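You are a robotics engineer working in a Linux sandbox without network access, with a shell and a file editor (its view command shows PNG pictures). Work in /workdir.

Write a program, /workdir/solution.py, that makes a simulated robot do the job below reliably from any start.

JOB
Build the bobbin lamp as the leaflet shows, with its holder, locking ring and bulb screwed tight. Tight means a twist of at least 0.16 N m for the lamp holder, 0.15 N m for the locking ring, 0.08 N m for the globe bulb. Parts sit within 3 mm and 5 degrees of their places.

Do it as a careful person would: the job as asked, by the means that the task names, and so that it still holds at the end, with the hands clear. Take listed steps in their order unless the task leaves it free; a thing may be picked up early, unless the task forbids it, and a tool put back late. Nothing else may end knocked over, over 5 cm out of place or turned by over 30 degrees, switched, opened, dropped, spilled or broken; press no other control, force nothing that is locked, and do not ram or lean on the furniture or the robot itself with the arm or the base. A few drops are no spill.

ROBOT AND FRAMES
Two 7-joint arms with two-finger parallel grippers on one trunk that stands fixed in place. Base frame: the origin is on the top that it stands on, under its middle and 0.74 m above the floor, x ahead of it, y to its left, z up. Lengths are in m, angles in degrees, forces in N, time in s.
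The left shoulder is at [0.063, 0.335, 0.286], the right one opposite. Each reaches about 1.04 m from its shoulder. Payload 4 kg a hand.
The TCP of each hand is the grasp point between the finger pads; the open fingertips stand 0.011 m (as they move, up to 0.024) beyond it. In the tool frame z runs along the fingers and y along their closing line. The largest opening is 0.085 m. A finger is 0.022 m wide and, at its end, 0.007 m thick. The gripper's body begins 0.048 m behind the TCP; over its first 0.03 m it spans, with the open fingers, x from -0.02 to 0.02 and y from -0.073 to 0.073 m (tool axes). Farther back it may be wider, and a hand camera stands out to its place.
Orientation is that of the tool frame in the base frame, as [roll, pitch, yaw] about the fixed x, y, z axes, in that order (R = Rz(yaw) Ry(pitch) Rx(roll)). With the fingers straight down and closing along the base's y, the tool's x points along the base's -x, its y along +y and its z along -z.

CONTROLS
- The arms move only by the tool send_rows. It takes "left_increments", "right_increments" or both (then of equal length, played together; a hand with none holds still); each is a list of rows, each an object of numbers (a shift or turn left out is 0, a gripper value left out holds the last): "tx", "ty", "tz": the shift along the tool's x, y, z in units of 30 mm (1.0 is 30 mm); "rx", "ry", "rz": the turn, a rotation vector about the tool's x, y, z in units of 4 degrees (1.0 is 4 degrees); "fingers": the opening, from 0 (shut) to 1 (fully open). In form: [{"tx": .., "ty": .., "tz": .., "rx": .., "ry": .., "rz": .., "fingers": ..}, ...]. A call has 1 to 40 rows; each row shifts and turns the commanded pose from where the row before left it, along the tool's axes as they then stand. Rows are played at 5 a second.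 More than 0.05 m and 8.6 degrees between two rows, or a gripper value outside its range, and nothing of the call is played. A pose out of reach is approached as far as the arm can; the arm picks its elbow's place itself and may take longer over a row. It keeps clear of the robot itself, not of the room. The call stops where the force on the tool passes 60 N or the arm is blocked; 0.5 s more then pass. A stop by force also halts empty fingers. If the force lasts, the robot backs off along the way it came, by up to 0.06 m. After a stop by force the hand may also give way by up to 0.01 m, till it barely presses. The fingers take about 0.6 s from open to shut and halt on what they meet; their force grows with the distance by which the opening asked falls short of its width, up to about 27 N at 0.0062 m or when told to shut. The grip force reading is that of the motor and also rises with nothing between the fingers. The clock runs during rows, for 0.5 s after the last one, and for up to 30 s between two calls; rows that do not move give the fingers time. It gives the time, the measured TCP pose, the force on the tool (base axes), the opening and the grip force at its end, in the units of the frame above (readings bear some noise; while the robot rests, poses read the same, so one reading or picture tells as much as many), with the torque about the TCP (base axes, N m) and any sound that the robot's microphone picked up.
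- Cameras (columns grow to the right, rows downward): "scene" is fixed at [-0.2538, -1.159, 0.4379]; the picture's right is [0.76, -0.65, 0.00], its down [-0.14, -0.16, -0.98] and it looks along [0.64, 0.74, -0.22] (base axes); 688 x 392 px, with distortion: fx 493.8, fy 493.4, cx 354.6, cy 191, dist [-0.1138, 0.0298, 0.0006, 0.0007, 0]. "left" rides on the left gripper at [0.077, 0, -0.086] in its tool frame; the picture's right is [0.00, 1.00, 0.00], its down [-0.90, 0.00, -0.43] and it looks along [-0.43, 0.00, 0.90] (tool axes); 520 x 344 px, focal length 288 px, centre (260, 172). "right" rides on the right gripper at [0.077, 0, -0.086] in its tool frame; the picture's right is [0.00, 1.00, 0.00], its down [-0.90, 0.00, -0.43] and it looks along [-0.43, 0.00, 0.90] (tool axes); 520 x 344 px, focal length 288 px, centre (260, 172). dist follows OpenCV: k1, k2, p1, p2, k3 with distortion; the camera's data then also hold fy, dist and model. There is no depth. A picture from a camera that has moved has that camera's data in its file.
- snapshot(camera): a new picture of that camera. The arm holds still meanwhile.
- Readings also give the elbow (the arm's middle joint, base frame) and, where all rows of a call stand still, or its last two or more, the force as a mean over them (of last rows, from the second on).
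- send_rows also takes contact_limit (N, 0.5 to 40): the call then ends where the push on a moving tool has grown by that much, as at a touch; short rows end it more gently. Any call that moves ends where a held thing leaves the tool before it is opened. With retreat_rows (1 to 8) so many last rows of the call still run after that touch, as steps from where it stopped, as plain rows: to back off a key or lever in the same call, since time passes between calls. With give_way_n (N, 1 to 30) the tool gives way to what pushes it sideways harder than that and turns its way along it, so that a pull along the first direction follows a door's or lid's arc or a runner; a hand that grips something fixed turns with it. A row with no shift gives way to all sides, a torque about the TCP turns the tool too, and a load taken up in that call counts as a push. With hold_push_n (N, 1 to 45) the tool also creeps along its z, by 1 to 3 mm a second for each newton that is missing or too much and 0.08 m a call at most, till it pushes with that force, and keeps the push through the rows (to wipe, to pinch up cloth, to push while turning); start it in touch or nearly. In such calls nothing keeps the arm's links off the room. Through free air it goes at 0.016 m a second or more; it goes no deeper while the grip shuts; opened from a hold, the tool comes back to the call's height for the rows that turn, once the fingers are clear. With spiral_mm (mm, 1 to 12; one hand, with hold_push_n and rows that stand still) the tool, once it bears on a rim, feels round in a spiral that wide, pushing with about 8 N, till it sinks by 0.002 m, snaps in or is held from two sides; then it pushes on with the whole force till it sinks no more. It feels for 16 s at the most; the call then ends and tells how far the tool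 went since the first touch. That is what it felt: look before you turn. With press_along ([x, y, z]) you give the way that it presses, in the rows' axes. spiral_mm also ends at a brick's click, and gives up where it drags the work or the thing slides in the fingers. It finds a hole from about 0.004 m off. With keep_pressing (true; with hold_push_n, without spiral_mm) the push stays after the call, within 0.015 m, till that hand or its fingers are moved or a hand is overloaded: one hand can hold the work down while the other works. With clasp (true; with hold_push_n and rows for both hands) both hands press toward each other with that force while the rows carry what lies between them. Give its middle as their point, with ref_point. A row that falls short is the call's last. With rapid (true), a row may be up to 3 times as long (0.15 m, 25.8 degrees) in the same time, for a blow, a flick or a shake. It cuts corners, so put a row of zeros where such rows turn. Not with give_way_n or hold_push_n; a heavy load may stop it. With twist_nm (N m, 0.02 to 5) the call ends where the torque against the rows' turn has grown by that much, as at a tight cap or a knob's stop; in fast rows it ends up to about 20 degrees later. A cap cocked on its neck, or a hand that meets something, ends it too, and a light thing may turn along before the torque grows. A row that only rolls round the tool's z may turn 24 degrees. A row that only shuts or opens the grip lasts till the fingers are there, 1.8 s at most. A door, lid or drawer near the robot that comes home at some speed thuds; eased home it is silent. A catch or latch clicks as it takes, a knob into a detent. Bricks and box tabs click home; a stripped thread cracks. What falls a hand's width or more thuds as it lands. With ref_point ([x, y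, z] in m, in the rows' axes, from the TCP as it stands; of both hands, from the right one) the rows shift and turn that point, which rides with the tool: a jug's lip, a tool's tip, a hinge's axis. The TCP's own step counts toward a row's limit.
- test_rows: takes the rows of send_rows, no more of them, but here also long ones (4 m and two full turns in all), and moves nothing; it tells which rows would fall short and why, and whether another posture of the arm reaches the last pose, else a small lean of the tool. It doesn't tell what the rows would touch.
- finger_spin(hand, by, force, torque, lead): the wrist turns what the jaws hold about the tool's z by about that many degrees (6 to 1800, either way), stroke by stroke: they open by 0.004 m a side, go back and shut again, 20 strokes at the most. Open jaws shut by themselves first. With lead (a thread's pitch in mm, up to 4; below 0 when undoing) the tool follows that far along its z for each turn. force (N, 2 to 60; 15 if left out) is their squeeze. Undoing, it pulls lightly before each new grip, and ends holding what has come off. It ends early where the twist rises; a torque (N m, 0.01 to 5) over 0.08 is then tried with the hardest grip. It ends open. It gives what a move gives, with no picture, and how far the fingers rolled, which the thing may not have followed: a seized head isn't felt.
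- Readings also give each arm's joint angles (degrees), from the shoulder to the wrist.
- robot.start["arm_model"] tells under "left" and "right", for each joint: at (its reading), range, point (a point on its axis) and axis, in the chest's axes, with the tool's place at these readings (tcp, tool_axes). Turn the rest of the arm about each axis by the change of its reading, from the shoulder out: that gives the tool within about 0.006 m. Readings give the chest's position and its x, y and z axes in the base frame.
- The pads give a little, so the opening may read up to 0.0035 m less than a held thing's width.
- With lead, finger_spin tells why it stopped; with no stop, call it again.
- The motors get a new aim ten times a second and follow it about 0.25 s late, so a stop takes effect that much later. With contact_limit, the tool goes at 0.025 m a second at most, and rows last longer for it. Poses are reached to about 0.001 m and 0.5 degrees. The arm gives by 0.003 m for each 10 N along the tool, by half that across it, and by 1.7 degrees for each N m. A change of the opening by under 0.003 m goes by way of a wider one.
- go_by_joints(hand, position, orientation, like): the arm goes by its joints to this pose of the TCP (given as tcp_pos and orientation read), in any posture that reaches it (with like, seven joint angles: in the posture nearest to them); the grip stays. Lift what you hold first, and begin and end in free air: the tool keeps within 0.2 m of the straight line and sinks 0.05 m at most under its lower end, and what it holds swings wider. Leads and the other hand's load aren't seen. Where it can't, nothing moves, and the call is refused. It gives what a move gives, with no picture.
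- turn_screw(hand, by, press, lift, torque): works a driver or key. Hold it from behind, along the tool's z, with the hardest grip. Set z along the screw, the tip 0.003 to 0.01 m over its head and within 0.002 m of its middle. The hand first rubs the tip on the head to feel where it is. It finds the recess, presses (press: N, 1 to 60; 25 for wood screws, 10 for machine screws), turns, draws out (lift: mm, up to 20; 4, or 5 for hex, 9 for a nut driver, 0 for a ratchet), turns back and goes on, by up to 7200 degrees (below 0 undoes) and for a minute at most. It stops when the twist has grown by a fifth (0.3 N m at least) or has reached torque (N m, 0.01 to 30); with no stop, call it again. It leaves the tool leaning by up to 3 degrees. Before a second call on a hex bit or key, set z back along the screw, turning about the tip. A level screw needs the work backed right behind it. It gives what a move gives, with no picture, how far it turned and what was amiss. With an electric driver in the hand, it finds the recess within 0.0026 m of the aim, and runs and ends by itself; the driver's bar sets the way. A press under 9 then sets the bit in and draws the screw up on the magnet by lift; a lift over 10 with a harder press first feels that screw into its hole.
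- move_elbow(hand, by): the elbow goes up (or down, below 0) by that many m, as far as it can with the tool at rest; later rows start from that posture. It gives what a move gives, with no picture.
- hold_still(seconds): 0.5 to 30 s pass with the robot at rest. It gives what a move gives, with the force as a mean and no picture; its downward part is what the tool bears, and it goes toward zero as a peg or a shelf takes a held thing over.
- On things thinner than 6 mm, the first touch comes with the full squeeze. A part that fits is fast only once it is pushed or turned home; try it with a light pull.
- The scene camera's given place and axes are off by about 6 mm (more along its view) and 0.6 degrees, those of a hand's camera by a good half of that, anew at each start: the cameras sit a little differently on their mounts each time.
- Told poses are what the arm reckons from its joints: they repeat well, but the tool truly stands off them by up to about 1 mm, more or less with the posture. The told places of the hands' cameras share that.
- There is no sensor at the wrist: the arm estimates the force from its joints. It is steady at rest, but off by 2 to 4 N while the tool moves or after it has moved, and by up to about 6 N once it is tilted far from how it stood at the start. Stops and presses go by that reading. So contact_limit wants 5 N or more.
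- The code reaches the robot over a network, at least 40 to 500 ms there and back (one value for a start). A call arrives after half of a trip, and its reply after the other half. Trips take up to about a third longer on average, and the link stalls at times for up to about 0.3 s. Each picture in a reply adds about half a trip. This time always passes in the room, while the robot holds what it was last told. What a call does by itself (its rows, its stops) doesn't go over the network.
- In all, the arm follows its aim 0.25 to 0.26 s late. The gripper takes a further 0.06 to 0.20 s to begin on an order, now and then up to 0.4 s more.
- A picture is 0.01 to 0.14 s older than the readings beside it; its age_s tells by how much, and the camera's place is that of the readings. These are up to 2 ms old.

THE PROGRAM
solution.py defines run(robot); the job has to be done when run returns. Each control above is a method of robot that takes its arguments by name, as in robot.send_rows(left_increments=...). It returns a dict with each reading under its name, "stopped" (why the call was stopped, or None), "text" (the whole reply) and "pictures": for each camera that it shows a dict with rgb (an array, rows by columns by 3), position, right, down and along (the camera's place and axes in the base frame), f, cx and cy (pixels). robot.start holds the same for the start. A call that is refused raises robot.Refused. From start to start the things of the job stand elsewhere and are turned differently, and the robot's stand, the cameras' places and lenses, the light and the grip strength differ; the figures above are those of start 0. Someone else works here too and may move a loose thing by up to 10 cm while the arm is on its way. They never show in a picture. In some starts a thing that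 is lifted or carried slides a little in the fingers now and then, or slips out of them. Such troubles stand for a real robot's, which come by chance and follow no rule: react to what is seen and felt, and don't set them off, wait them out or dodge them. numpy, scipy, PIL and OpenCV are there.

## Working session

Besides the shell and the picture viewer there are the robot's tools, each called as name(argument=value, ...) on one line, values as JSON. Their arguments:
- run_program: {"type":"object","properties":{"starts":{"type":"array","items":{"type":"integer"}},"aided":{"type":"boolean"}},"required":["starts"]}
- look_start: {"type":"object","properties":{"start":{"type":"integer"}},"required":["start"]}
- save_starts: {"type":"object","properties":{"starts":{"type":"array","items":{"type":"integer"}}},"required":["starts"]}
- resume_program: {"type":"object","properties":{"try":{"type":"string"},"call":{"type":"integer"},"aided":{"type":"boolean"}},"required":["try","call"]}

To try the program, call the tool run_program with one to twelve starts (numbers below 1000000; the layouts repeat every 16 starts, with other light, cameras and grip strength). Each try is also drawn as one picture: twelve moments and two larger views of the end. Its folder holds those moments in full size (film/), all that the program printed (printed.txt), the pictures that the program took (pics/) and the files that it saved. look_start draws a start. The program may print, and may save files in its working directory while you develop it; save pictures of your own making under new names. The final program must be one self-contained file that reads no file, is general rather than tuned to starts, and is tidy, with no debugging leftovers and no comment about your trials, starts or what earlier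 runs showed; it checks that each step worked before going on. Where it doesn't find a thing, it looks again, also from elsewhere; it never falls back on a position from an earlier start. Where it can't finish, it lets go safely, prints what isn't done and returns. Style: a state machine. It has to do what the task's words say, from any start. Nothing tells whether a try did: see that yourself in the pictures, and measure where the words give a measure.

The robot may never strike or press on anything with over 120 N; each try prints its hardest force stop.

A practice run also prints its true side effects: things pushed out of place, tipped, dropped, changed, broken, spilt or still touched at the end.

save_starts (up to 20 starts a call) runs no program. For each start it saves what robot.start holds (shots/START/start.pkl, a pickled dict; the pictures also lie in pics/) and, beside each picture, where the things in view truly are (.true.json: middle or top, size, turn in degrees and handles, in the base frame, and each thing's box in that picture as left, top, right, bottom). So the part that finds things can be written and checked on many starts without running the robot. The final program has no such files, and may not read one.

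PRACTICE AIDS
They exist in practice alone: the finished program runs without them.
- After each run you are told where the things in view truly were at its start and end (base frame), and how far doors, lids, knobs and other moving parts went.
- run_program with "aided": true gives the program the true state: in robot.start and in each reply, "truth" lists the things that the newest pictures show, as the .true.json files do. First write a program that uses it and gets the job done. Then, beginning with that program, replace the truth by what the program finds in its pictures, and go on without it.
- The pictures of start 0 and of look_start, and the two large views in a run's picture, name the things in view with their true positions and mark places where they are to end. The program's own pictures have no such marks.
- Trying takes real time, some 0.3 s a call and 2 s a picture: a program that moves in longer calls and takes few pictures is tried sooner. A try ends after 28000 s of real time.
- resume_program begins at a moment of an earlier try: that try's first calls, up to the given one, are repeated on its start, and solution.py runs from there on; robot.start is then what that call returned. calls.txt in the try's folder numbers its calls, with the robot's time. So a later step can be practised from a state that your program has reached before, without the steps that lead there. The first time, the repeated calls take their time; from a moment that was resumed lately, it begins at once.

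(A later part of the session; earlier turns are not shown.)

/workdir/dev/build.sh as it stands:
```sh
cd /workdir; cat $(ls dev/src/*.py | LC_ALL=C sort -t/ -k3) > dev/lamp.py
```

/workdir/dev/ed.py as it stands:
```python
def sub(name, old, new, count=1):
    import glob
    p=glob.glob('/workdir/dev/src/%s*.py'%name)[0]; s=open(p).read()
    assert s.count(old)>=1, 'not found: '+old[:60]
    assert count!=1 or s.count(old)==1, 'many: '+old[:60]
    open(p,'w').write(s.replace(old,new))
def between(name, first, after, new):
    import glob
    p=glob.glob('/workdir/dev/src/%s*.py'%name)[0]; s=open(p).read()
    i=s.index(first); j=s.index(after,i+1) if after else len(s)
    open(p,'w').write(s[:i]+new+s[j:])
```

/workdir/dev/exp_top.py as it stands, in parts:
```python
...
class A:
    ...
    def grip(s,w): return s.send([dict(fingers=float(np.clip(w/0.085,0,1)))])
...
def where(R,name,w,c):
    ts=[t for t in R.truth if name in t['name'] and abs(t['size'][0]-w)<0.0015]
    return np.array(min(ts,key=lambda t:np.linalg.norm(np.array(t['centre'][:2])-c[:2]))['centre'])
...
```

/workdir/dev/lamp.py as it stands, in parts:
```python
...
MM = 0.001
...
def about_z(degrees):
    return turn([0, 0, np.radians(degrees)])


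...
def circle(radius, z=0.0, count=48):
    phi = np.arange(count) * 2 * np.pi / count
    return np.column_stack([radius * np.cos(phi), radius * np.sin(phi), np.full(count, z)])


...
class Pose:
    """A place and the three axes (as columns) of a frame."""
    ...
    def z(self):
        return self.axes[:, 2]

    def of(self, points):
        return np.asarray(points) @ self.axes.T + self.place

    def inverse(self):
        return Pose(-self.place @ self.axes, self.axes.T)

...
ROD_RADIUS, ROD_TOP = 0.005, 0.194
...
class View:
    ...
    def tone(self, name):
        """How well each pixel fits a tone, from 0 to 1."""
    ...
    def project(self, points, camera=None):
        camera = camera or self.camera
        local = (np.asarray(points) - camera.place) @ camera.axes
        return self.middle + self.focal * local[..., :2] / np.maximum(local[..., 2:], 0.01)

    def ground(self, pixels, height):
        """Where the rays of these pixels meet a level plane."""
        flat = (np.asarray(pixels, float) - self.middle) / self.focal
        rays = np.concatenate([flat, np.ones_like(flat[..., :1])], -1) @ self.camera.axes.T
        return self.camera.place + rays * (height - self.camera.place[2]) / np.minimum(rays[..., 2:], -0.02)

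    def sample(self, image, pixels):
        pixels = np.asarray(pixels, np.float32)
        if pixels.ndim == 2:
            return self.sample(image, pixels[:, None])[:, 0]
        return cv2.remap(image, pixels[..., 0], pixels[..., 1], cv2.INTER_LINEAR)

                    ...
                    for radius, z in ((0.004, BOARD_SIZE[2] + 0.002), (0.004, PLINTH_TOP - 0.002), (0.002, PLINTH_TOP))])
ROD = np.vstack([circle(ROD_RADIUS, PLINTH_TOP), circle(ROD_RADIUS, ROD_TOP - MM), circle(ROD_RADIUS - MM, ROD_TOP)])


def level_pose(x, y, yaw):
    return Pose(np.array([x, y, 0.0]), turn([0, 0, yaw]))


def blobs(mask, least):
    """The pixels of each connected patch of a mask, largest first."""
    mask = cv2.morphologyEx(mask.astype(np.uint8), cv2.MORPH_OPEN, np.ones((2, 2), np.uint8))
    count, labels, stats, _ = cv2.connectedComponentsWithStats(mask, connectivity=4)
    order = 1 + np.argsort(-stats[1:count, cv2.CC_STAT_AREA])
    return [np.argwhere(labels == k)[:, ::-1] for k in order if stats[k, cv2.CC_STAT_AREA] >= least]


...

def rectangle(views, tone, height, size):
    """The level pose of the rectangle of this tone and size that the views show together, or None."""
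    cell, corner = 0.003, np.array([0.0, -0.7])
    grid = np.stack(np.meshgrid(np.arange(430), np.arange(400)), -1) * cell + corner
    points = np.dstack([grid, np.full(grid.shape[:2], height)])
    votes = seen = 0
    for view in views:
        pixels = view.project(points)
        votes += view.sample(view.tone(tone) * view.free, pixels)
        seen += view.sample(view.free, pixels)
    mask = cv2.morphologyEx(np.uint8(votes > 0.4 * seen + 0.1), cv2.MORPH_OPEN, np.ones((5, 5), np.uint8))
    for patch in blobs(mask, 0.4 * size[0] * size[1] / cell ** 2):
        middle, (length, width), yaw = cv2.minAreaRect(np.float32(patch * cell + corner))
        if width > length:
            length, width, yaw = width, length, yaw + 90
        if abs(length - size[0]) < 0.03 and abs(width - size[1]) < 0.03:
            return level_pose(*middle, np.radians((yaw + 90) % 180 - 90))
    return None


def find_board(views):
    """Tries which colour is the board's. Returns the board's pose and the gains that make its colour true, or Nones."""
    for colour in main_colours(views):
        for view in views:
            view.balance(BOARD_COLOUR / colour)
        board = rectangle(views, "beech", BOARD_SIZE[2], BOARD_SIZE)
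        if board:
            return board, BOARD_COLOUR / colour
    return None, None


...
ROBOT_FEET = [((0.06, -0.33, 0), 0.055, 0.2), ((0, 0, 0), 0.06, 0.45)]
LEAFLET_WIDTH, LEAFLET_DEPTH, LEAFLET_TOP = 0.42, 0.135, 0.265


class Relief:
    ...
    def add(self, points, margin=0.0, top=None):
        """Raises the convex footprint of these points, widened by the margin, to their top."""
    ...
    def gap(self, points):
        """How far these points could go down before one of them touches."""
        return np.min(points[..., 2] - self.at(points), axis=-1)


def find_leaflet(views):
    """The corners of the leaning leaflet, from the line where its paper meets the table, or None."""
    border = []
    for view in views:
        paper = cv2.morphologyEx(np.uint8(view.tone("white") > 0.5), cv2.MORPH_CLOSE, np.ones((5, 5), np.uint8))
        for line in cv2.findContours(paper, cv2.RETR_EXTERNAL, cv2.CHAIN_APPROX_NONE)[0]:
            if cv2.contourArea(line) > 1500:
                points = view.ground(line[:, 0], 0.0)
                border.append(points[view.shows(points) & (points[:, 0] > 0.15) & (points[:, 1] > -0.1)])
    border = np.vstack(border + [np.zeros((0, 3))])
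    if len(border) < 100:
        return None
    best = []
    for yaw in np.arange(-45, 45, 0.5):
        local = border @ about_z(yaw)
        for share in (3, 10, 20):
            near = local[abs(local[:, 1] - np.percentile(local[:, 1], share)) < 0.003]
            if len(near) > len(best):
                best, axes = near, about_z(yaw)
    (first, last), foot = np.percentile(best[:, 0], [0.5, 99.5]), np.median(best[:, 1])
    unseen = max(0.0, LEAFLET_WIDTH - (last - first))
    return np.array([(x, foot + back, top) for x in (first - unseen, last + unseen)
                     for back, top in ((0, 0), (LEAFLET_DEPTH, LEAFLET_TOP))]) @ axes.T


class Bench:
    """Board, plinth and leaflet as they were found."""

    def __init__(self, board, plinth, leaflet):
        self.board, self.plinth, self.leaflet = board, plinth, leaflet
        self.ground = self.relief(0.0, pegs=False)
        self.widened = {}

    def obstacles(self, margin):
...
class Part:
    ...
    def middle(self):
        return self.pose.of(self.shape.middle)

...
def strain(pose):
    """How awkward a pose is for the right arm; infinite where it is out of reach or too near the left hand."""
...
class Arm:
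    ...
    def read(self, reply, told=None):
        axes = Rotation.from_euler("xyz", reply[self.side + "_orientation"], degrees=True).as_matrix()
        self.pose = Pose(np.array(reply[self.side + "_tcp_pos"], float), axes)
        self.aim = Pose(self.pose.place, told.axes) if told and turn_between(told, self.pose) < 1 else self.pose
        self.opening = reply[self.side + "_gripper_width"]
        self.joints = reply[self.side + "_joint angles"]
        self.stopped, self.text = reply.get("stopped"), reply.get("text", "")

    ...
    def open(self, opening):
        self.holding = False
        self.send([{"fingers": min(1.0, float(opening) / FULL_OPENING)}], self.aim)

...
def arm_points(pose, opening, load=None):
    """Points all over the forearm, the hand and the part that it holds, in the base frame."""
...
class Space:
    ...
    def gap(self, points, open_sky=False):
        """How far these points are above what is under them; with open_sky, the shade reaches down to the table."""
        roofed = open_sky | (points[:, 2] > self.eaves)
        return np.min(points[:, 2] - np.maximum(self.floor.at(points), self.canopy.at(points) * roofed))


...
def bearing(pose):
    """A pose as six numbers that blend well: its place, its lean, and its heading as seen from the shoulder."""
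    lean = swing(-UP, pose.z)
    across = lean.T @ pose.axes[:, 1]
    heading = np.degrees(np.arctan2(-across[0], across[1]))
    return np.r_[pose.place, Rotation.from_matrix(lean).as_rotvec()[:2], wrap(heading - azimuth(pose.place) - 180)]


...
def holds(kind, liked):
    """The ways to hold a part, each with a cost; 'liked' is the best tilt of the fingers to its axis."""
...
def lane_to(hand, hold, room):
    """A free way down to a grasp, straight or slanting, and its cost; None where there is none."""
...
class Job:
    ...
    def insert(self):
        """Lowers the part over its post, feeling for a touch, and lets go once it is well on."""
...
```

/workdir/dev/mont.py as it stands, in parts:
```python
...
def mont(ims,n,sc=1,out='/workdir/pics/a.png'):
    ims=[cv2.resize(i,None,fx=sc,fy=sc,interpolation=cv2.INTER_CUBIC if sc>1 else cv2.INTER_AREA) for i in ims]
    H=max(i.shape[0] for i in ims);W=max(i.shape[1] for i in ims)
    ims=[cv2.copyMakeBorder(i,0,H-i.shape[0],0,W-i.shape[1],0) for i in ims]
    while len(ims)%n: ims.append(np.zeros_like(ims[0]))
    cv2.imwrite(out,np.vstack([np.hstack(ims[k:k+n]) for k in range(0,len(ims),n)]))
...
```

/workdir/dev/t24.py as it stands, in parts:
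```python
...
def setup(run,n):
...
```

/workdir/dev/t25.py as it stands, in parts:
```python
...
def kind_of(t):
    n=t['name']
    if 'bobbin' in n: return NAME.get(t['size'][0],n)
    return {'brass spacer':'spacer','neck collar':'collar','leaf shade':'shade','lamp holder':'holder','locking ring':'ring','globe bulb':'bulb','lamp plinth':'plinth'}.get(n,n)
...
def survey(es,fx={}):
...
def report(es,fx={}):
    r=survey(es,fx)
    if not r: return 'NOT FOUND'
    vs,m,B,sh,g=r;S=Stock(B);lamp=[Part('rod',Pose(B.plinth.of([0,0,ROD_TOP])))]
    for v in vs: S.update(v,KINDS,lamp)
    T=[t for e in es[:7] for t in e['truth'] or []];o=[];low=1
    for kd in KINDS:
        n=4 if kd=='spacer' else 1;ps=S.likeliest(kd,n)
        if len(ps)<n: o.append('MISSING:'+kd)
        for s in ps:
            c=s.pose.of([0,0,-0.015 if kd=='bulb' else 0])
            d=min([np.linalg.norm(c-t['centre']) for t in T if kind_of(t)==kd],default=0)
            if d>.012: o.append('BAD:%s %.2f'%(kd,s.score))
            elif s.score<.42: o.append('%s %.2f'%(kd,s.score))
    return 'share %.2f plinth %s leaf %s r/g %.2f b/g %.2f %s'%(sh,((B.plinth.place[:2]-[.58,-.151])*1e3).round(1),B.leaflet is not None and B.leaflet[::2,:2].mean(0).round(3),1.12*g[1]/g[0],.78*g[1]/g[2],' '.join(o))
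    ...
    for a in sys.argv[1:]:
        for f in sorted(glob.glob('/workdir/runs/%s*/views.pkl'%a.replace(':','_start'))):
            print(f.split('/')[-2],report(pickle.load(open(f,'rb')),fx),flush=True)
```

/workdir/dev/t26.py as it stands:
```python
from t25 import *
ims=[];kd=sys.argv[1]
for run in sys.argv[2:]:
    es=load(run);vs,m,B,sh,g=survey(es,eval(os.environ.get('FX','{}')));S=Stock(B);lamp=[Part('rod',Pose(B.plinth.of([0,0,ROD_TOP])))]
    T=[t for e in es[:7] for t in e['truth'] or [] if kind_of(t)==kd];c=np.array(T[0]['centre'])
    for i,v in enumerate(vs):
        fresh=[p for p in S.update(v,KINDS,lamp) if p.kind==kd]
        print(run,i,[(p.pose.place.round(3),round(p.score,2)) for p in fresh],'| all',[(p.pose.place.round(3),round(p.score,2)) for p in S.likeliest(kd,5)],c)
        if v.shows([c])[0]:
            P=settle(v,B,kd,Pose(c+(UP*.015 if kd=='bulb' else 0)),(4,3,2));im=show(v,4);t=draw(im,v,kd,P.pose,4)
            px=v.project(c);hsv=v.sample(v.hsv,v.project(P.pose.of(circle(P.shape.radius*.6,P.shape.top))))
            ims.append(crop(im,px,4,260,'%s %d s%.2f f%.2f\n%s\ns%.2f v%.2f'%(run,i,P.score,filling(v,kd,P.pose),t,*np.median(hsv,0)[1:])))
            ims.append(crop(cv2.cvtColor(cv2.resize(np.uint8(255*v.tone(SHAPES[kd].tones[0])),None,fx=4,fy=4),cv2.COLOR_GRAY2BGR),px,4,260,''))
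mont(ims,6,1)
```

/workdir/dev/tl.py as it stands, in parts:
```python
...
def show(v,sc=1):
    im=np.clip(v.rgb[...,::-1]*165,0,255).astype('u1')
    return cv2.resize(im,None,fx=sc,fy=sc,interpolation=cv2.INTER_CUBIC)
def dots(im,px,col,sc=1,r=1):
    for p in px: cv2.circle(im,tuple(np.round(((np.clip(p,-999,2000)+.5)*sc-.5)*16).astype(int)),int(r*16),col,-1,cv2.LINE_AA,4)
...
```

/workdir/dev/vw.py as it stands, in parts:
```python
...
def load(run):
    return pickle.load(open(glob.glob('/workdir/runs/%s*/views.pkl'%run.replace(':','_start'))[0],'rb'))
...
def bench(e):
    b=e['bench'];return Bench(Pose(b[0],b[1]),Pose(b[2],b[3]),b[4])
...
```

View /workdir/pics/a.png

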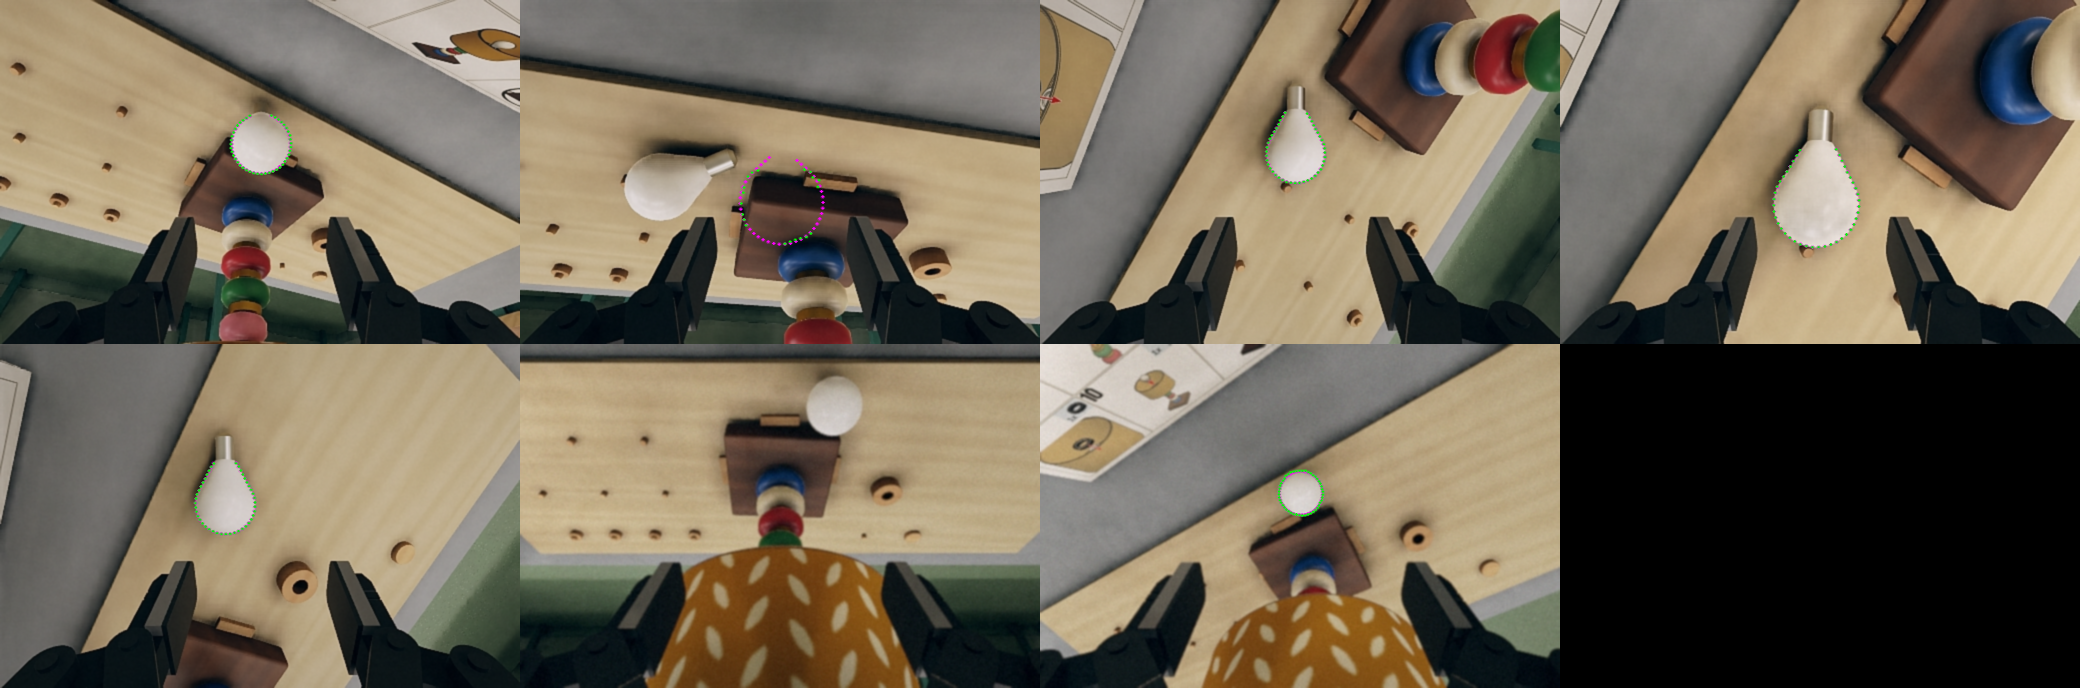

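```bash
cd /workdir && cat > dev/t27.py <<'E'
from t24 import *
for a in sys.argv[1:]:
    run,n=a.split('/');J=setup(run,int(n));p=J.target;print(a,p.kind,p.pose.place,p.pose.z.round(2),'%.2f'%p.score,'leaf',J.bench.leaflet[:,:2].ravel().round(3))
    room=J.room(without=p);C=Counter();ok=[]
    turned=[p.pose*Pose(np.zeros(3),about_z(h)) for h in range(0,360,10)]
    for hold,cost in holds(p.kind,0):
        for k,hand in enumerate(q*hold.part.pose.inverse() for q in turned):
            if hand.z[2]>=-.4: continue
            if strain(hand)==np.inf: C['strain']+=1;continue
            g=room.tight.gap(arm_points(hand,hold.grip.width))
            if g<.0008: C['gap']+=1;continue
            l=lane_to(hand,hold,room);C['lane' if not l else 'ok']+=1
            h=hold.part.pose;ok.append((bool(l),round(-np.degrees(np.arctan2(h.z[0],-h.z[2]))),round(bearing(hand)[5])))
    print(C,sorted(set(x[1:] for x in ok if x[0])),'\n nolane',sorted(set(x[1:] for x in ok if not x[0])))
E
python dev/t27.py 031:224/290 026:48/366 031:252/268 | cut -c1-900; python dev/t26.py bulb 031:224 031:232 | cut -c1-200
```

```text
031:224/290 bulb [ 0.6238 -0.0458  0.0647] [0. 0. 1.] 0.72 leaf [ 0.291  0.173  0.368  0.284  0.708 -0.114  0.785 -0.002]
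Counter({'gap': 1497, 'strain': 1167}) [] 
 nolane []
026:48/366 bulb [ 0.6247 -0.0462  0.065 ] [0. 0. 1.] 0.67 leaf [0.393 0.084 0.389 0.219 0.816 0.095 0.813 0.23 ]
Counter({'gap': 1342, 'strain': 1171, 'lane': 108, 'ok': 43}) [(-60, -58), (-60, -57), (20, 73), (20, 83), (40, 113), (40, 123), (50, 113), (50, 122), (50, 123), (50, 132), (50, 133), (60, 122), (60, 123), (60, 132), (60, 133)] 
 nolane [(20, 33), (20, 43), (20, 53), (20, 63), (20, 73), (20, 83), (20, 93), (30, 63), (30, 73), (30, 83), (30, 93), (30, 103), (30, 113), (40, 72), (40, 73), (40, 82), (40, 83), (40, 92), (40, 93), (40, 102), (40, 103), (40, 112), (40, 113), (40, 123), (40, 133), (50, 112), (50, 113), (50, 143), (60, 122)]
031:252/268 bulb [ 0.5361 -0.0467  0.065 ] [0. 0. 1.] 0.74 leaf [0.355 0.03  0.342 0.164 0.777 0.07  0.764 0.205]
Counter({'gap': 1539, 'strain': 976, 'ok': 112, 'lane': 37}) [(-50, -62), (-50, -61), (-50, -52), (20, 39), (20, 49), (20, 59), (20, 69), (20, 79), (20, 89), (20, 99), (20, 109), (20, 119), (20, 129), (30, 108), (30, 109), (30, 118), (30, 119), (30, 129), (30, 139), (30, 149), (40, 118), (40, 119), (40, 128), (40, 129), (40, 139), (50, 128), (50, 129), (50, 138), (50, 139)] 
 nolane [(20, 29), (20, 39), (20, 49), (20, 109), (20, 119), (20, 129), (20, 139), (30, 9), (30, 19), (30, 29), (30, 99), (30, 149)]
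031:224 0 [] | all [] [ 0.624 -0.046  0.05 ]
031:224 1 [] | all [] [ 0.624 -0.046  0.05 ]
031:224 2 [] | all [] [ 0.624 -0.046  0.05 ]
031:224 3 [] | all [] [ 0.624 -0.046  0.05 ]
031:224 4 [] | all [] [ 0.624 -0.046  0.05 ]
031:224 5 [] | all [] [ 0.624 -0.046  0.05 ]
031:224 6 [] | all [] [ 0.624 -0.046  0.05 ]
031:232 0 [] | all [] [ 0.634 -0.35   0.038]
031:232 1 [(array([ 0.635, -0.353,  0.053]), np.float64(0.75))] | all [(array([ 0.635, -0.353,  0.053]), np.float64(0.75))] [ 0.634 -0.35   0.038]
031:232 2 [] | all [(array([ 0.635, -0.353,  0.053]), np.float64(0.75))] [ 0.634 -0.35   0.038]
031:232 3 [(array([ 0.635, -0.353,  0.053]), np.float64(0.77))] | all [(array([ 0.635, -0.353,  0.053]), np.float64(0.77))] [ 0.634 -0.35   0.038]
031:232 4 [] | all [(array([ 0.635, -0.353,  0.053]), np.float64(0.77))] [ 0.634 -0.35   0.038]
031:232 5 [(array([ 0.634, -0.353,  0.053]), np.float64(0.63))] | all [(array([ 0.634, -0.353,  0.053]), np.float64(0.63))] [ 0.634 -0.35   0.038]
031:232 6 [(array([ 0.635, -0.353,  0.053]), np.float64(0.64))] | all [(array([ 0.635, -0.353,  0.053]), np.float64(0.64))] [ 0.634 -0.35   0.038]
```

View /workdir/pics/a.png

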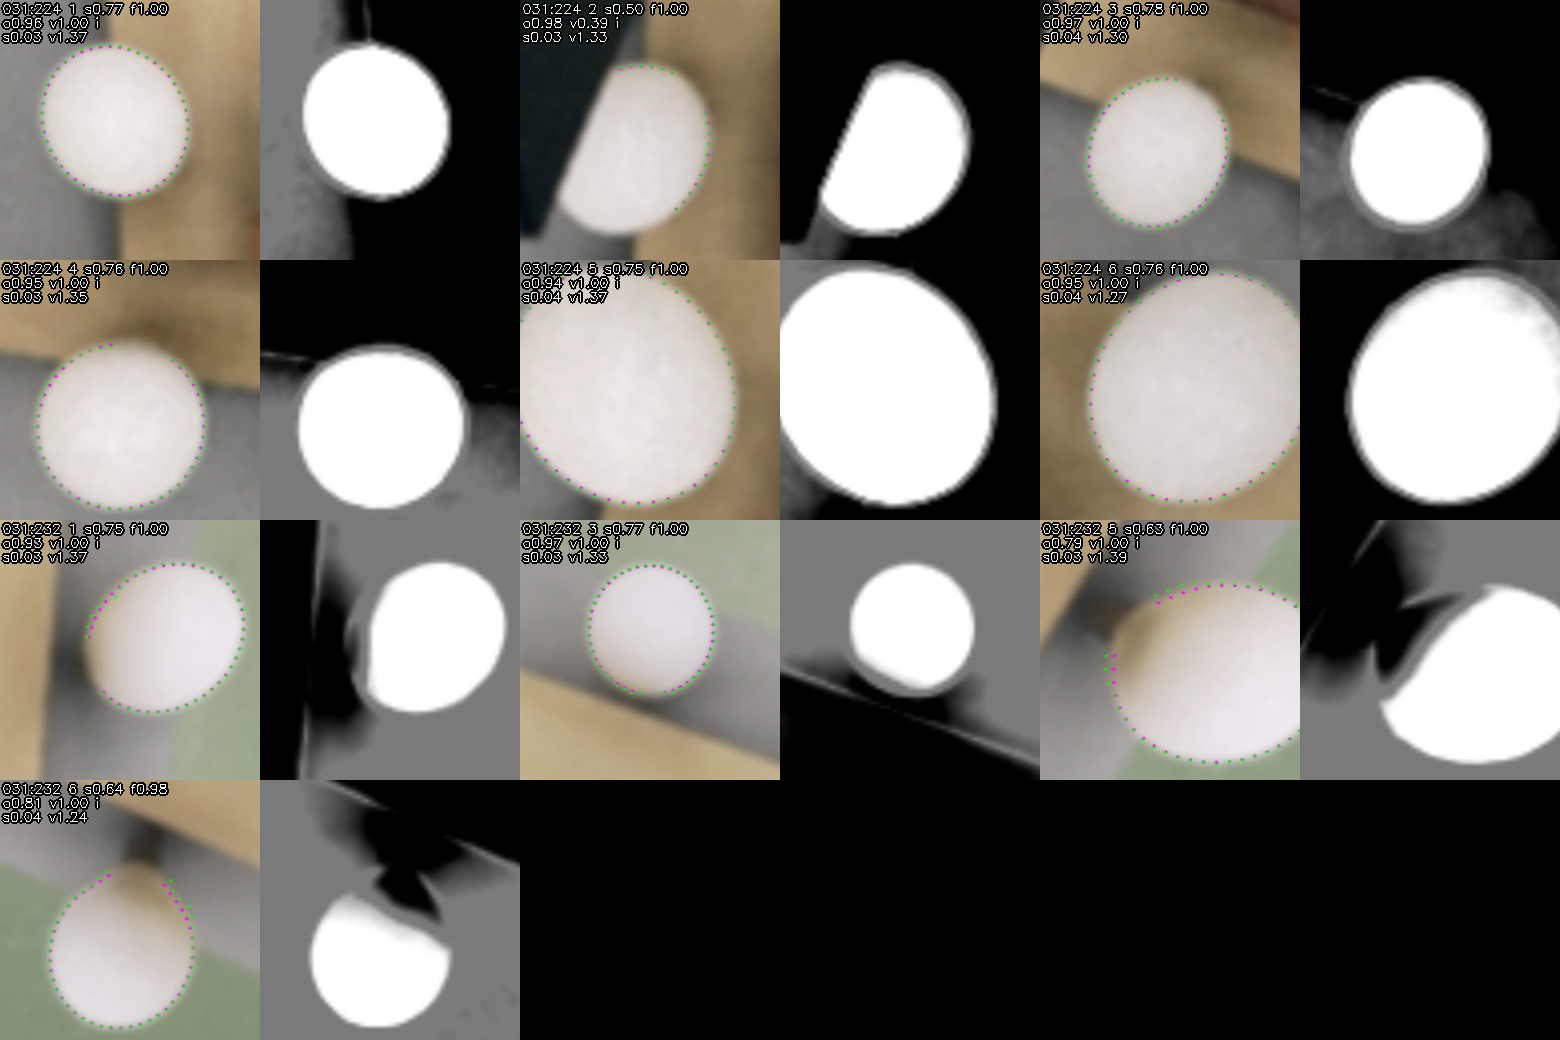

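```bash
cd /workdir && cat > dev/t28.py <<'E'
from t25 import *
ims=[]
for run in sys.argv[1:]:
    es=load(run);vs,m,B,sh,g=survey(es)
    T=[t for e in es for t in e['truth'] or [] if 'leaflet' in t['name']][0];print(T)
    for v in [vs[k] for k in (0,1,2,3,4,6)]:
        im=show(v);im[v.tone('white')>.5]//=np.uint8([1,1,2])
        dots(im,v.project(np.linspace(*B.leaflet[::2],40)),(0,0,255),1,2);ims.append(cv2.resize(im,None,fx=.65,fy=.65))
mont(ims,6,1)
E
python dev/t28.py 031:224 026:53 031:237 031:54
```

```text
{'name': 'lamp leaflet', 'centre': [0.605, 0.18, 0.133], 'size': [0.42, 0.193, 0.265], 'yaw': 2.0, 'tilt': 0, 'foot_top_z': [0.0, 0.265]}Traceback (most recent call last):
  File "/workdir/dev/t28.py", line 5, in <module>
    T=[t for e in es for t in e['truth'] or [] if 'leaflet' in t['name']][0];print(T)
      ~~~~~~~~~~~~~~~~~~~~~~~~~~~~~~~~~~~~~~~~~~~~~~~~~~~~~~~~~~~~~~~~~~~^^^
IndexError: list index out of range
```

View /workdir/pics/a.png

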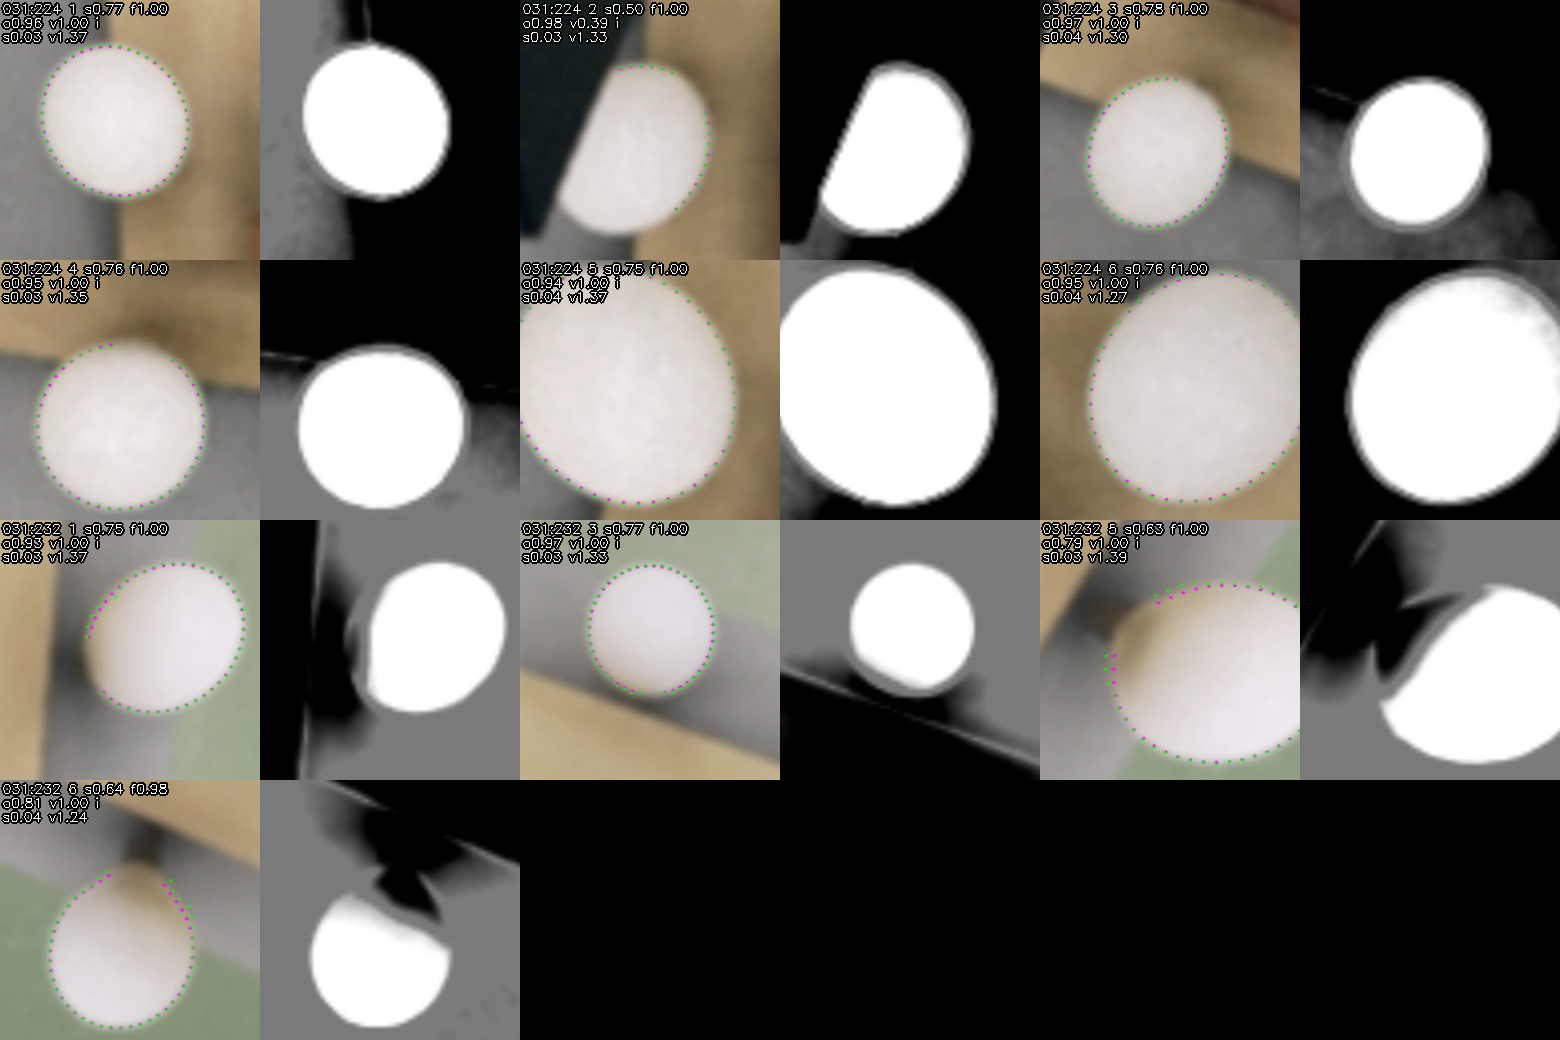

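```bash
cd /workdir && python - <<'E'
import sys; sys.path.insert(0,'dev')
from ed import *
between('d_bench','def rectangle','def find_board','''def from_above(views, images, height, yaw=0.0):
    """The mean of an image of each view on a level grid that is turned about its middle. Returns it and the grid."""
    across, along = np.meshgrid(np.arange(-0.65, 0.65, CELL), np.arange(-0.6, 0.6, CELL))
    grid = np.dstack([across, along, np.full(across.shape, height)]) @ about_z(yaw).T + TABLE_MIDDLE
    total = seen = 0
    for view, image in zip(views, images):
        pixels = view.project(grid)
        total += view.sample(image * view.free, pixels)
        seen += view.sample(view.free, pixels)
    return np.where(seen > 0.5, total / np.maximum(seen, 0.5), np.nan), grid


def rectangle(views, tone, height, size):
    """The level pose of the rectangle of this tone and size that the views show together, or None."""
    likeness, grid = from_above(views, [view.tone(tone) for view in views], height)
    mask = cv2.morphologyEx(np.uint8(likeness > 0.44), cv2.MORPH_OPEN, np.ones((5, 5), np.uint8))
    for patch in blobs(mask, 0.4 * size[0] * size[1] / CELL ** 2):
        middle, (length, width), yaw = cv2.minAreaRect(np.float32(grid[patch[:, 1], patch[:, 0], :2]))
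        if width > length:
            length, width, yaw = width, length, yaw + 90
        if abs(length - size[0]) < 0.03 and abs(width - size[1]) < 0.03:
            return level_pose(*middle, np.radians((yaw + 90) % 180 - 90))
    return None


''')
sub('d_bench','height, yaw=0.0):\n    """The mean of an image of each view on a level grid that is turned about its middle. Returns it and the grid."""','height):\n    """A map of what an image of each view shows at this height, NaN where none does, and the places of its cells."""')
sub('d_bench','np.meshgrid(np.arange(-0.65, 0.65, CELL), np.arange(-0.6, 0.6, CELL))','np.meshgrid(np.arange(0, 1.3, CELL), np.arange(-0.7, 0.5, CELL))')
sub('d_bench',' @ about_z(yaw).T + TABLE_MIDDLE','')
sub('d_bench','across, along = np','x, y = np')
sub('d_bench','np.dstack([across, along, np.full(across.shape, height)])','np.dstack([x, y, np.full(x.shape, height)])')
sub('d_bench','''ROD - MM''' if 0 else '''circle(ROD_RADIUS - MM, ROD_TOP)])
''','''circle(ROD_RADIUS - MM, ROD_TOP)])
CELL = 0.003
''')
between('e_scene','def find_leaflet','class Bench','''def find_leaflet(views):
    """The corners of the leaning leaflet, from the line where its bright paper meets the table, or None."""
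    paper, grid = from_above(views, [view.rgb.min(axis=2) for view in views], 0.0)
    rows, columns = np.indices(paper.shape, np.float32)
    best, corners = 0.1, None
    for yaw in np.arange(-40, 40, 0.5):
        sheared = rows + np.float32(np.tan(np.radians(yaw))) * (columns - columns.mean())
        level = cv2.remap(paper, columns, sheared, cv2.INTER_LINEAR, borderValue=np.nan)
        rise = np.nan_to_num(np.roll(level, -1, axis=0) - np.roll(level, 1, axis=0))
        rise = cv2.blur(rise, (int(LEAFLET_WIDTH * np.cos(np.radians(yaw)) / CELL), 1))
        row, column = np.unravel_index(rise.argmax(), rise.shape)
        if rise[row, column] > best:
            foot = grid[0, column] + [0, CELL * sheared[row, column], 0]
            best, corners = rise[row, column], Pose(foot, about_z(yaw)).of(LEAFLET)
    return corners


''')
sub('e_scene','''LEAFLET_WIDTH, LEAFLET_DEPTH, LEAFLET_TOP = 0.42, 0.135, 0.265
''','''LEAFLET_WIDTH, LEAFLET_TOP = 0.42, 0.265
LEAFLET = [(side * LEAFLET_WIDTH / 2, back, top) for side in (-1, 1) for back, top in ((0, 0), (0.135, LEAFLET_TOP))]
''')
E
sh dev/build.sh; cat > dev/t29.py <<'E'
from t25 import *
import json,lamp as L
fx=eval(os.environ.get('FX','{}'))
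def truth(s):
    t=json.load(open('/workdir/shots/%d/pics/000_scene.true.json'%(s%16)));t=t if isinstance(t,list) else t.get('things') or t.get('truth') or list(t.values())[0]
    return next(x for x in t if 'leaflet' in x['name'])
seen=set()
for a in sys.argv[1:]:
    for f in sorted(glob.glob('/workdir/runs/%s*/views.pkl'%a.replace(':','_start'))):
        es=pickle.load(open(f,'rb'));s=int(f.split('/')[-2].split('start')[1])
        if len(es)<7 or es[0]['state']!='survey' or s in seen or not es[-1]['bench']: continue
        seen.add(s);r=survey(es,fx)
        if not r: print(s,'NOT FOUND');continue
        vs,m,B,sh,g=r;t=truth(s);R=about_z(t['yaw']);o=''
        for lf in (B.leaflet,es[-1]['bench'][4]):
            if lf is None: o+=' NONE';continue
            d=lf[2]-lf[0];o+=' | %4.0f %4.0f yaw %5.1f w %.2f'%(*((lf[::2].mean(0)-t['centre'])@R*1e3+[0,90,0])[:2],np.degrees(np.arctan2(d[1],d[0]))-t['yaw'],np.linalg.norm(d))
        print('%4d'%s,o,flush=True)
E
(python dev/t29.py 031 026 > /tmp/a.txt 2>&1 &  python dev/t29.py 025 022 021 > /tmp/b.txt 2>&1; wait); paste /tmp/a.txt /tmp/b.txt
```

```text
 211  |   -3   -2 yaw   0.0 w 0.42 |   -2   -2 yaw   0.0 w 0.42	  20  |    2   -4 yaw   0.5 w 0.42 |   -2   -3 yaw   0.5 w 0.42
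 214  |    1   -4 yaw   0.0 w 0.42 |   -1   -3 yaw   0.5 w 0.43	  25  |   -1    0 yaw   0.0 w 0.42 |   -3    0 yaw   0.0 w 0.42
 224  |   -2   -3 yaw  -0.5 w 0.42 | -110  -57 yaw -36.5 w 0.51	  26  |    2   -1 yaw   0.5 w 0.42 |    1   -1 yaw   0.5 w 0.42
 232  |   -1   -5 yaw   0.5 w 0.42 |    1   -3 yaw   0.5 w 0.42	  28  |   -1   -2 yaw   0.0 w 0.42 |   -3   -1 yaw   0.0 w 0.42
Traceback (most recent call last):	  30  |   -4   -1 yaw  -0.5 w 0.42 |   -4   -0 yaw  -0.5 w 0.43
  File "/workdir/dev/t29.py", line 14, in <module>	  31  |   -3   -2 yaw   0.5 w 0.42 |  -11   -2 yaw  -0.0 w 0.43
    vs,m,B,sh,g=r;t=truth(s);R=about_z(t['yaw']);o=''	  38  |    7   -1 yaw   0.0 w 0.42 |    1   -1 yaw   0.5 w 0.42
  File "/workdir/dev/t29.py", line 6, in truth	Traceback (most recent call last):
    return next(x for x in t if 'leaflet' in x['name'])	  File "/workdir/dev/t29.py", line 14, in <module>
StopIteration	    vs,m,B,sh,g=r;t=truth(s);R=about_z(t['yaw']);o=''
	                    ~~~~~^^^
	  File "/workdir/dev/t29.py", line 6, in truth
	    return next(x for x in t if 'leaflet' in x['name'])
	StopIteration
```

```bash
cd /workdir && python - <<'E'
p='dev/t29.py';s=open(p).read()
i=s.index('def truth');j=s.index('seen=set')
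s=s[:i]+'''def truth(s):
    for k in range(s%16,300,16):
        for f in glob.glob('/workdir/shots/%d/pics/*.true.json'%k):
            t=json.load(open(f));t=t if isinstance(t,list) else t.get('things') or t.get('truth') or list(t.values())[0]
            for x in t:
                if 'leaflet' in x['name']: return x
    return dict(centre=[.632,.19,.133],yaw=11)
'''+s[j:]
open(p,'w').write(s)
E
(python dev/t29.py 031 026 > /tmp/a.txt 2>&1 &  python dev/t29.py 025 022 021 > /tmp/b.txt 2>&1; wait); paste /tmp/a.txt /tmp/b.txt
```

```text
 211  |   -3   -2 yaw   0.0 w 0.42 |   -2   -2 yaw   0.0 w 0.42	  20  |    2   -4 yaw   0.5 w 0.42 |   -2   -3 yaw   0.5 w 0.42
 214  |    1   -4 yaw   0.0 w 0.42 |   -1   -3 yaw   0.5 w 0.43	  25  |   -1    0 yaw   0.0 w 0.42 |   -3    0 yaw   0.0 w 0.42
 224  |   -2   -3 yaw  -0.5 w 0.42 | -110  -57 yaw -36.5 w 0.51	  26  |    2   -1 yaw   0.5 w 0.42 |    1   -1 yaw   0.5 w 0.42
 232  |   -1   -5 yaw   0.5 w 0.42 |    1   -3 yaw   0.5 w 0.42	  28  |   -1   -2 yaw   0.0 w 0.42 |   -3   -1 yaw   0.0 w 0.42
 237  |   -1   -1 yaw  -0.5 w 0.42 |    0    0 yaw  -0.5 w 0.42	  30  |   -4   -1 yaw  -0.5 w 0.42 |   -4   -0 yaw  -0.5 w 0.43
 241  |    3   -0 yaw   0.0 w 0.42 |   -3   -0 yaw  -0.5 w 0.42	  31  |   -3   -2 yaw   0.5 w 0.42 |  -11   -2 yaw  -0.0 w 0.43
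 252  |   -1   -2 yaw   0.0 w 0.42 |   -4   -2 yaw  -0.5 w 0.42	  38  |    7   -1 yaw   0.0 w 0.42 |    1   -1 yaw   0.5 w 0.42
 255  |   -3   -2 yaw   0.5 w 0.42 |   -5   -1 yaw  -0.0 w 0.42	  44  |   -1   -4 yaw  -0.5 w 0.42 |   -2   -2 yaw  -0.5 w 0.42
 259  |    0   -2 yaw  -0.0 w 0.42 |   -0   -1 yaw   0.0 w 0.42	  45  |   -2   -4 yaw  -0.5 w 0.42 |    2   -2 yaw  -0.5 w 0.42
 266  |    5   -4 yaw   0.5 w 0.42 |   -1   -2 yaw   0.0 w 0.42	  46  |   -4   -1 yaw  -0.5 w 0.42 |   -2   -2 yaw  -0.5 w 0.42
  52  |   -1   -1 yaw   0.5 w 0.42 |   -2   -1 yaw   0.5 w 0.42	  47  |   -3   -2 yaw   0.5 w 0.42 |   -6   -2 yaw   0.0 w 0.42
  54  |    1   -4 yaw   0.0 w 0.42 |    1   -3 yaw   0.5 w 0.42	   5  |    1   -4 yaw  -0.5 w 0.42 |   15  -53 yaw -19.0 w 0.52
  48  |   -2   -3 yaw  -0.5 w 0.42 |   -4   -1 yaw  -0.5 w 0.42	  16  |   -2   -3 yaw   0.0 w 0.42 |  -83  -53 yaw -23.5 w 0.53
  49  |    0   -3 yaw  -0.5 w 0.42 |   -0   -0 yaw  -0.0 w 0.42	  18  |   -0   -4 yaw  -0.0 w 0.42 |   -4   -3 yaw   0.0 w 0.42
  50  |   -3   -2 yaw   0.5 w 0.42 |   -6   -1 yaw  -0.0 w 0.42	  19  |    0   -2 yaw  -0.0 w 0.42 |    2   -3 yaw  -0.0 w 0.42
  51  |    0   -2 yaw  -0.0 w 0.42 |   -3   -1 yaw  -0.0 w 0.42	  21  |    1   -2 yaw   0.0 w 0.42 |   -3   -2 yaw  -0.5 w 0.42
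  53  |    1   -1 yaw  -0.5 w 0.42 |   12  -53 yaw -19.0 w 0.52	  22  |    1   -4 yaw   0.0 w 0.42 |    2   -3 yaw   0.5 w 0.42
  55  |    1   -1 yaw   0.0 w 0.42 |   -2   -1 yaw   0.0 w 0.42	  23  |   -2   -1 yaw   0.0 w 0.42 |   -1   -1 yaw   0.0 w 0.42
	  24  |   -1   -2 yaw   0.5 w 0.42 |   -0   -0 yaw   0.5 w 0.42
	  27  |    1   -4 yaw  -0.0 w 0.42 |   -3   -2 yaw  -0.5 w 0.42
	  29  |    2   -1 yaw  -0.5 w 0.42 |   -3    1 yaw  -1.0 w 0.42
	  17  |    3   -3 yaw   0.0 w 0.42 |   -3   -1 yaw  -0.0 w 0.42
```

```bash
cd /workdir; sed -n '/CARRY ring/,/CHOOSE bulb/p' runs/031_start52/log.txt | cut -c1-330; cat > dev/last.py <<'E'
from t25 import *
for a in sys.argv[1:]:
    for f in sorted(glob.glob('/workdir/runs/%s*/views.pkl'%a.replace(':','_start'))):
        es=pickle.load(open(f,'rb'));T={}
        for e in es:
            for t in e['truth'] or []: T[kind_of(t)]=t
        print(f.split('/')[-2],' '.join('%s %.3f/%d'%(k,T[k]['centre'][2],T[k]['tilt']) for k in ('collar','holder','shade','ring','bulb') if k in T))
E
python dev/last.py 031
```

```text
  595 CARRY ring #261 
  599    #263 load True s0.82 (-3.5,-0.3,18.7) a-21 err(-0.8,1.0,-0.0) tilt 0/0 w42.2
  599    post (581.0,-150.3) err(1.0,-0.3)
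  599 INSERT ring #263 
  602    #265 bring (-0.6,-0.5,0.1) to 252.0 F (0.7,0.4,1.4)
  605    #266 send_rows (577.4,-149.9,266.9) F (-0.4,-0.1,2.1) w42.2 q (28,22,6,91,7,49,-26) stopped in row 10: TOUCH 
  605    #266 bring (0.1,0.7,4.2) to 244.0 F (-0.4,-0.1,2.1)
  609    #267 send_rows (576.1,-149.7,256.6) F (1.2,0.0,2.1) w42.2 q (28,22,6,92,7,47,-27) the right tool went since the first touch: [-0.0014, 0.0002, -0.0097] stopped in row 3: it sank and bears again, or is held from two sides 
  610    #268 send_rows (576.1,-149.7,256.5) F (1.0,0.0,1.9) w42.2 q (28,22,6,92,7,47,-27) stopped in row 2: TOUCH 
  611    #269 send_rows (576.0,-149.7,256.3) F (0.6,0.3,1.7) w42.2 q (28,22,6,92,8,47,-27) stopped in row 2: TOUCH 
  611    open at (-1.2,0.9,237.6) F (0.6,0.3,1.7)
  613 SCREW ring #270 
  680    #273 finger_spin (580.3,-150.0,245.0) F (-0.2,-2.3,0.7) w62.1 q (33,37,28,68,-17,79,-127) fingers rolled: 840.0 strokes: 6 
  697    #275 finger_spin (579.8,-150.9,245.4) F (-1.8,-1.4,-2.0) w62.1 q (33,37,28,69,-16,78,-127) fingers rolled: 120.0 strokes: 2 
  722    #277 finger_spin (580.2,-150.1,245.1) F (-0.7,-1.3,-0.8) w62.7 q (28,36,17,68,-10,78,-89) fingers rolled: 84.0 strokes: 3 stopped: the twist at the wrist rose to the torque asked for 
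  736    #279 finger_spin (580.5,-150.6,244.9) F (-1.5,-0.7,0.3) w61.4 q (28,36,18,68,-11,77,-91) fingers rolled: 1.0 strokes: 2 stopped: the twist at the wrist rose to the torque asked for 
  736 CHECK ring #279 q3=18
  738    #281 sits True (-0.1,0.7,0.1) o0.88 v1.00 f1.00
  738 CHOOSE bulb #281 q3=18
031_start211 collar 0.177/0 holder 0.214/0 shade 0.241/0 ring 0.226/0 bulb 0.263/0
031_start214 collar 0.177/0 holder 0.214/0 shade 0.241/0 ring 0.226/0 bulb 0.263/0
031_start224 collar 0.177/0 holder 0.214/0 shade 0.241/0 ring 0.226/0 bulb 0.050/0
031_start232 collar 0.177/0 holder 0.214/0 shade 0.241/0 ring 0.226/0 bulb 0.263/0
031_start237 collar 0.177/0 holder 0.214/0 shade 0.241/0 ring 0.226/0 bulb 0.263/0
031_start241 collar 0.177/0 holder 0.214/0 shade 0.241/0 ring 0.226/0 bulb 0.263/0
031_start252 collar 0.177/0 holder 0.214/0 shade 0.241/0 ring 0.226/0 bulb 0.263/0
031_start255 collar 0.177/0 holder 0.214/0 shade 0.241/0 ring 0.226/0 bulb 0.263/0
031_start259 collar 0.177/0 holder 0.214/0 shade 0.241/0 ring 0.226/0 bulb 0.263/0
031_start266 collar 0.177/0 holder 0.214/0 shade 0.241/0 ring 0.226/0 bulb 0.263/0
031_start52 collar 0.177/0 holder 0.214/0 shade 0.241/0 ring 0.226/0 bulb 0.263/0
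031_start54 collar 0.177/0 holder 0.214/0 shade 0.241/0 ring 0.226/0 bulb 0.263/0
```

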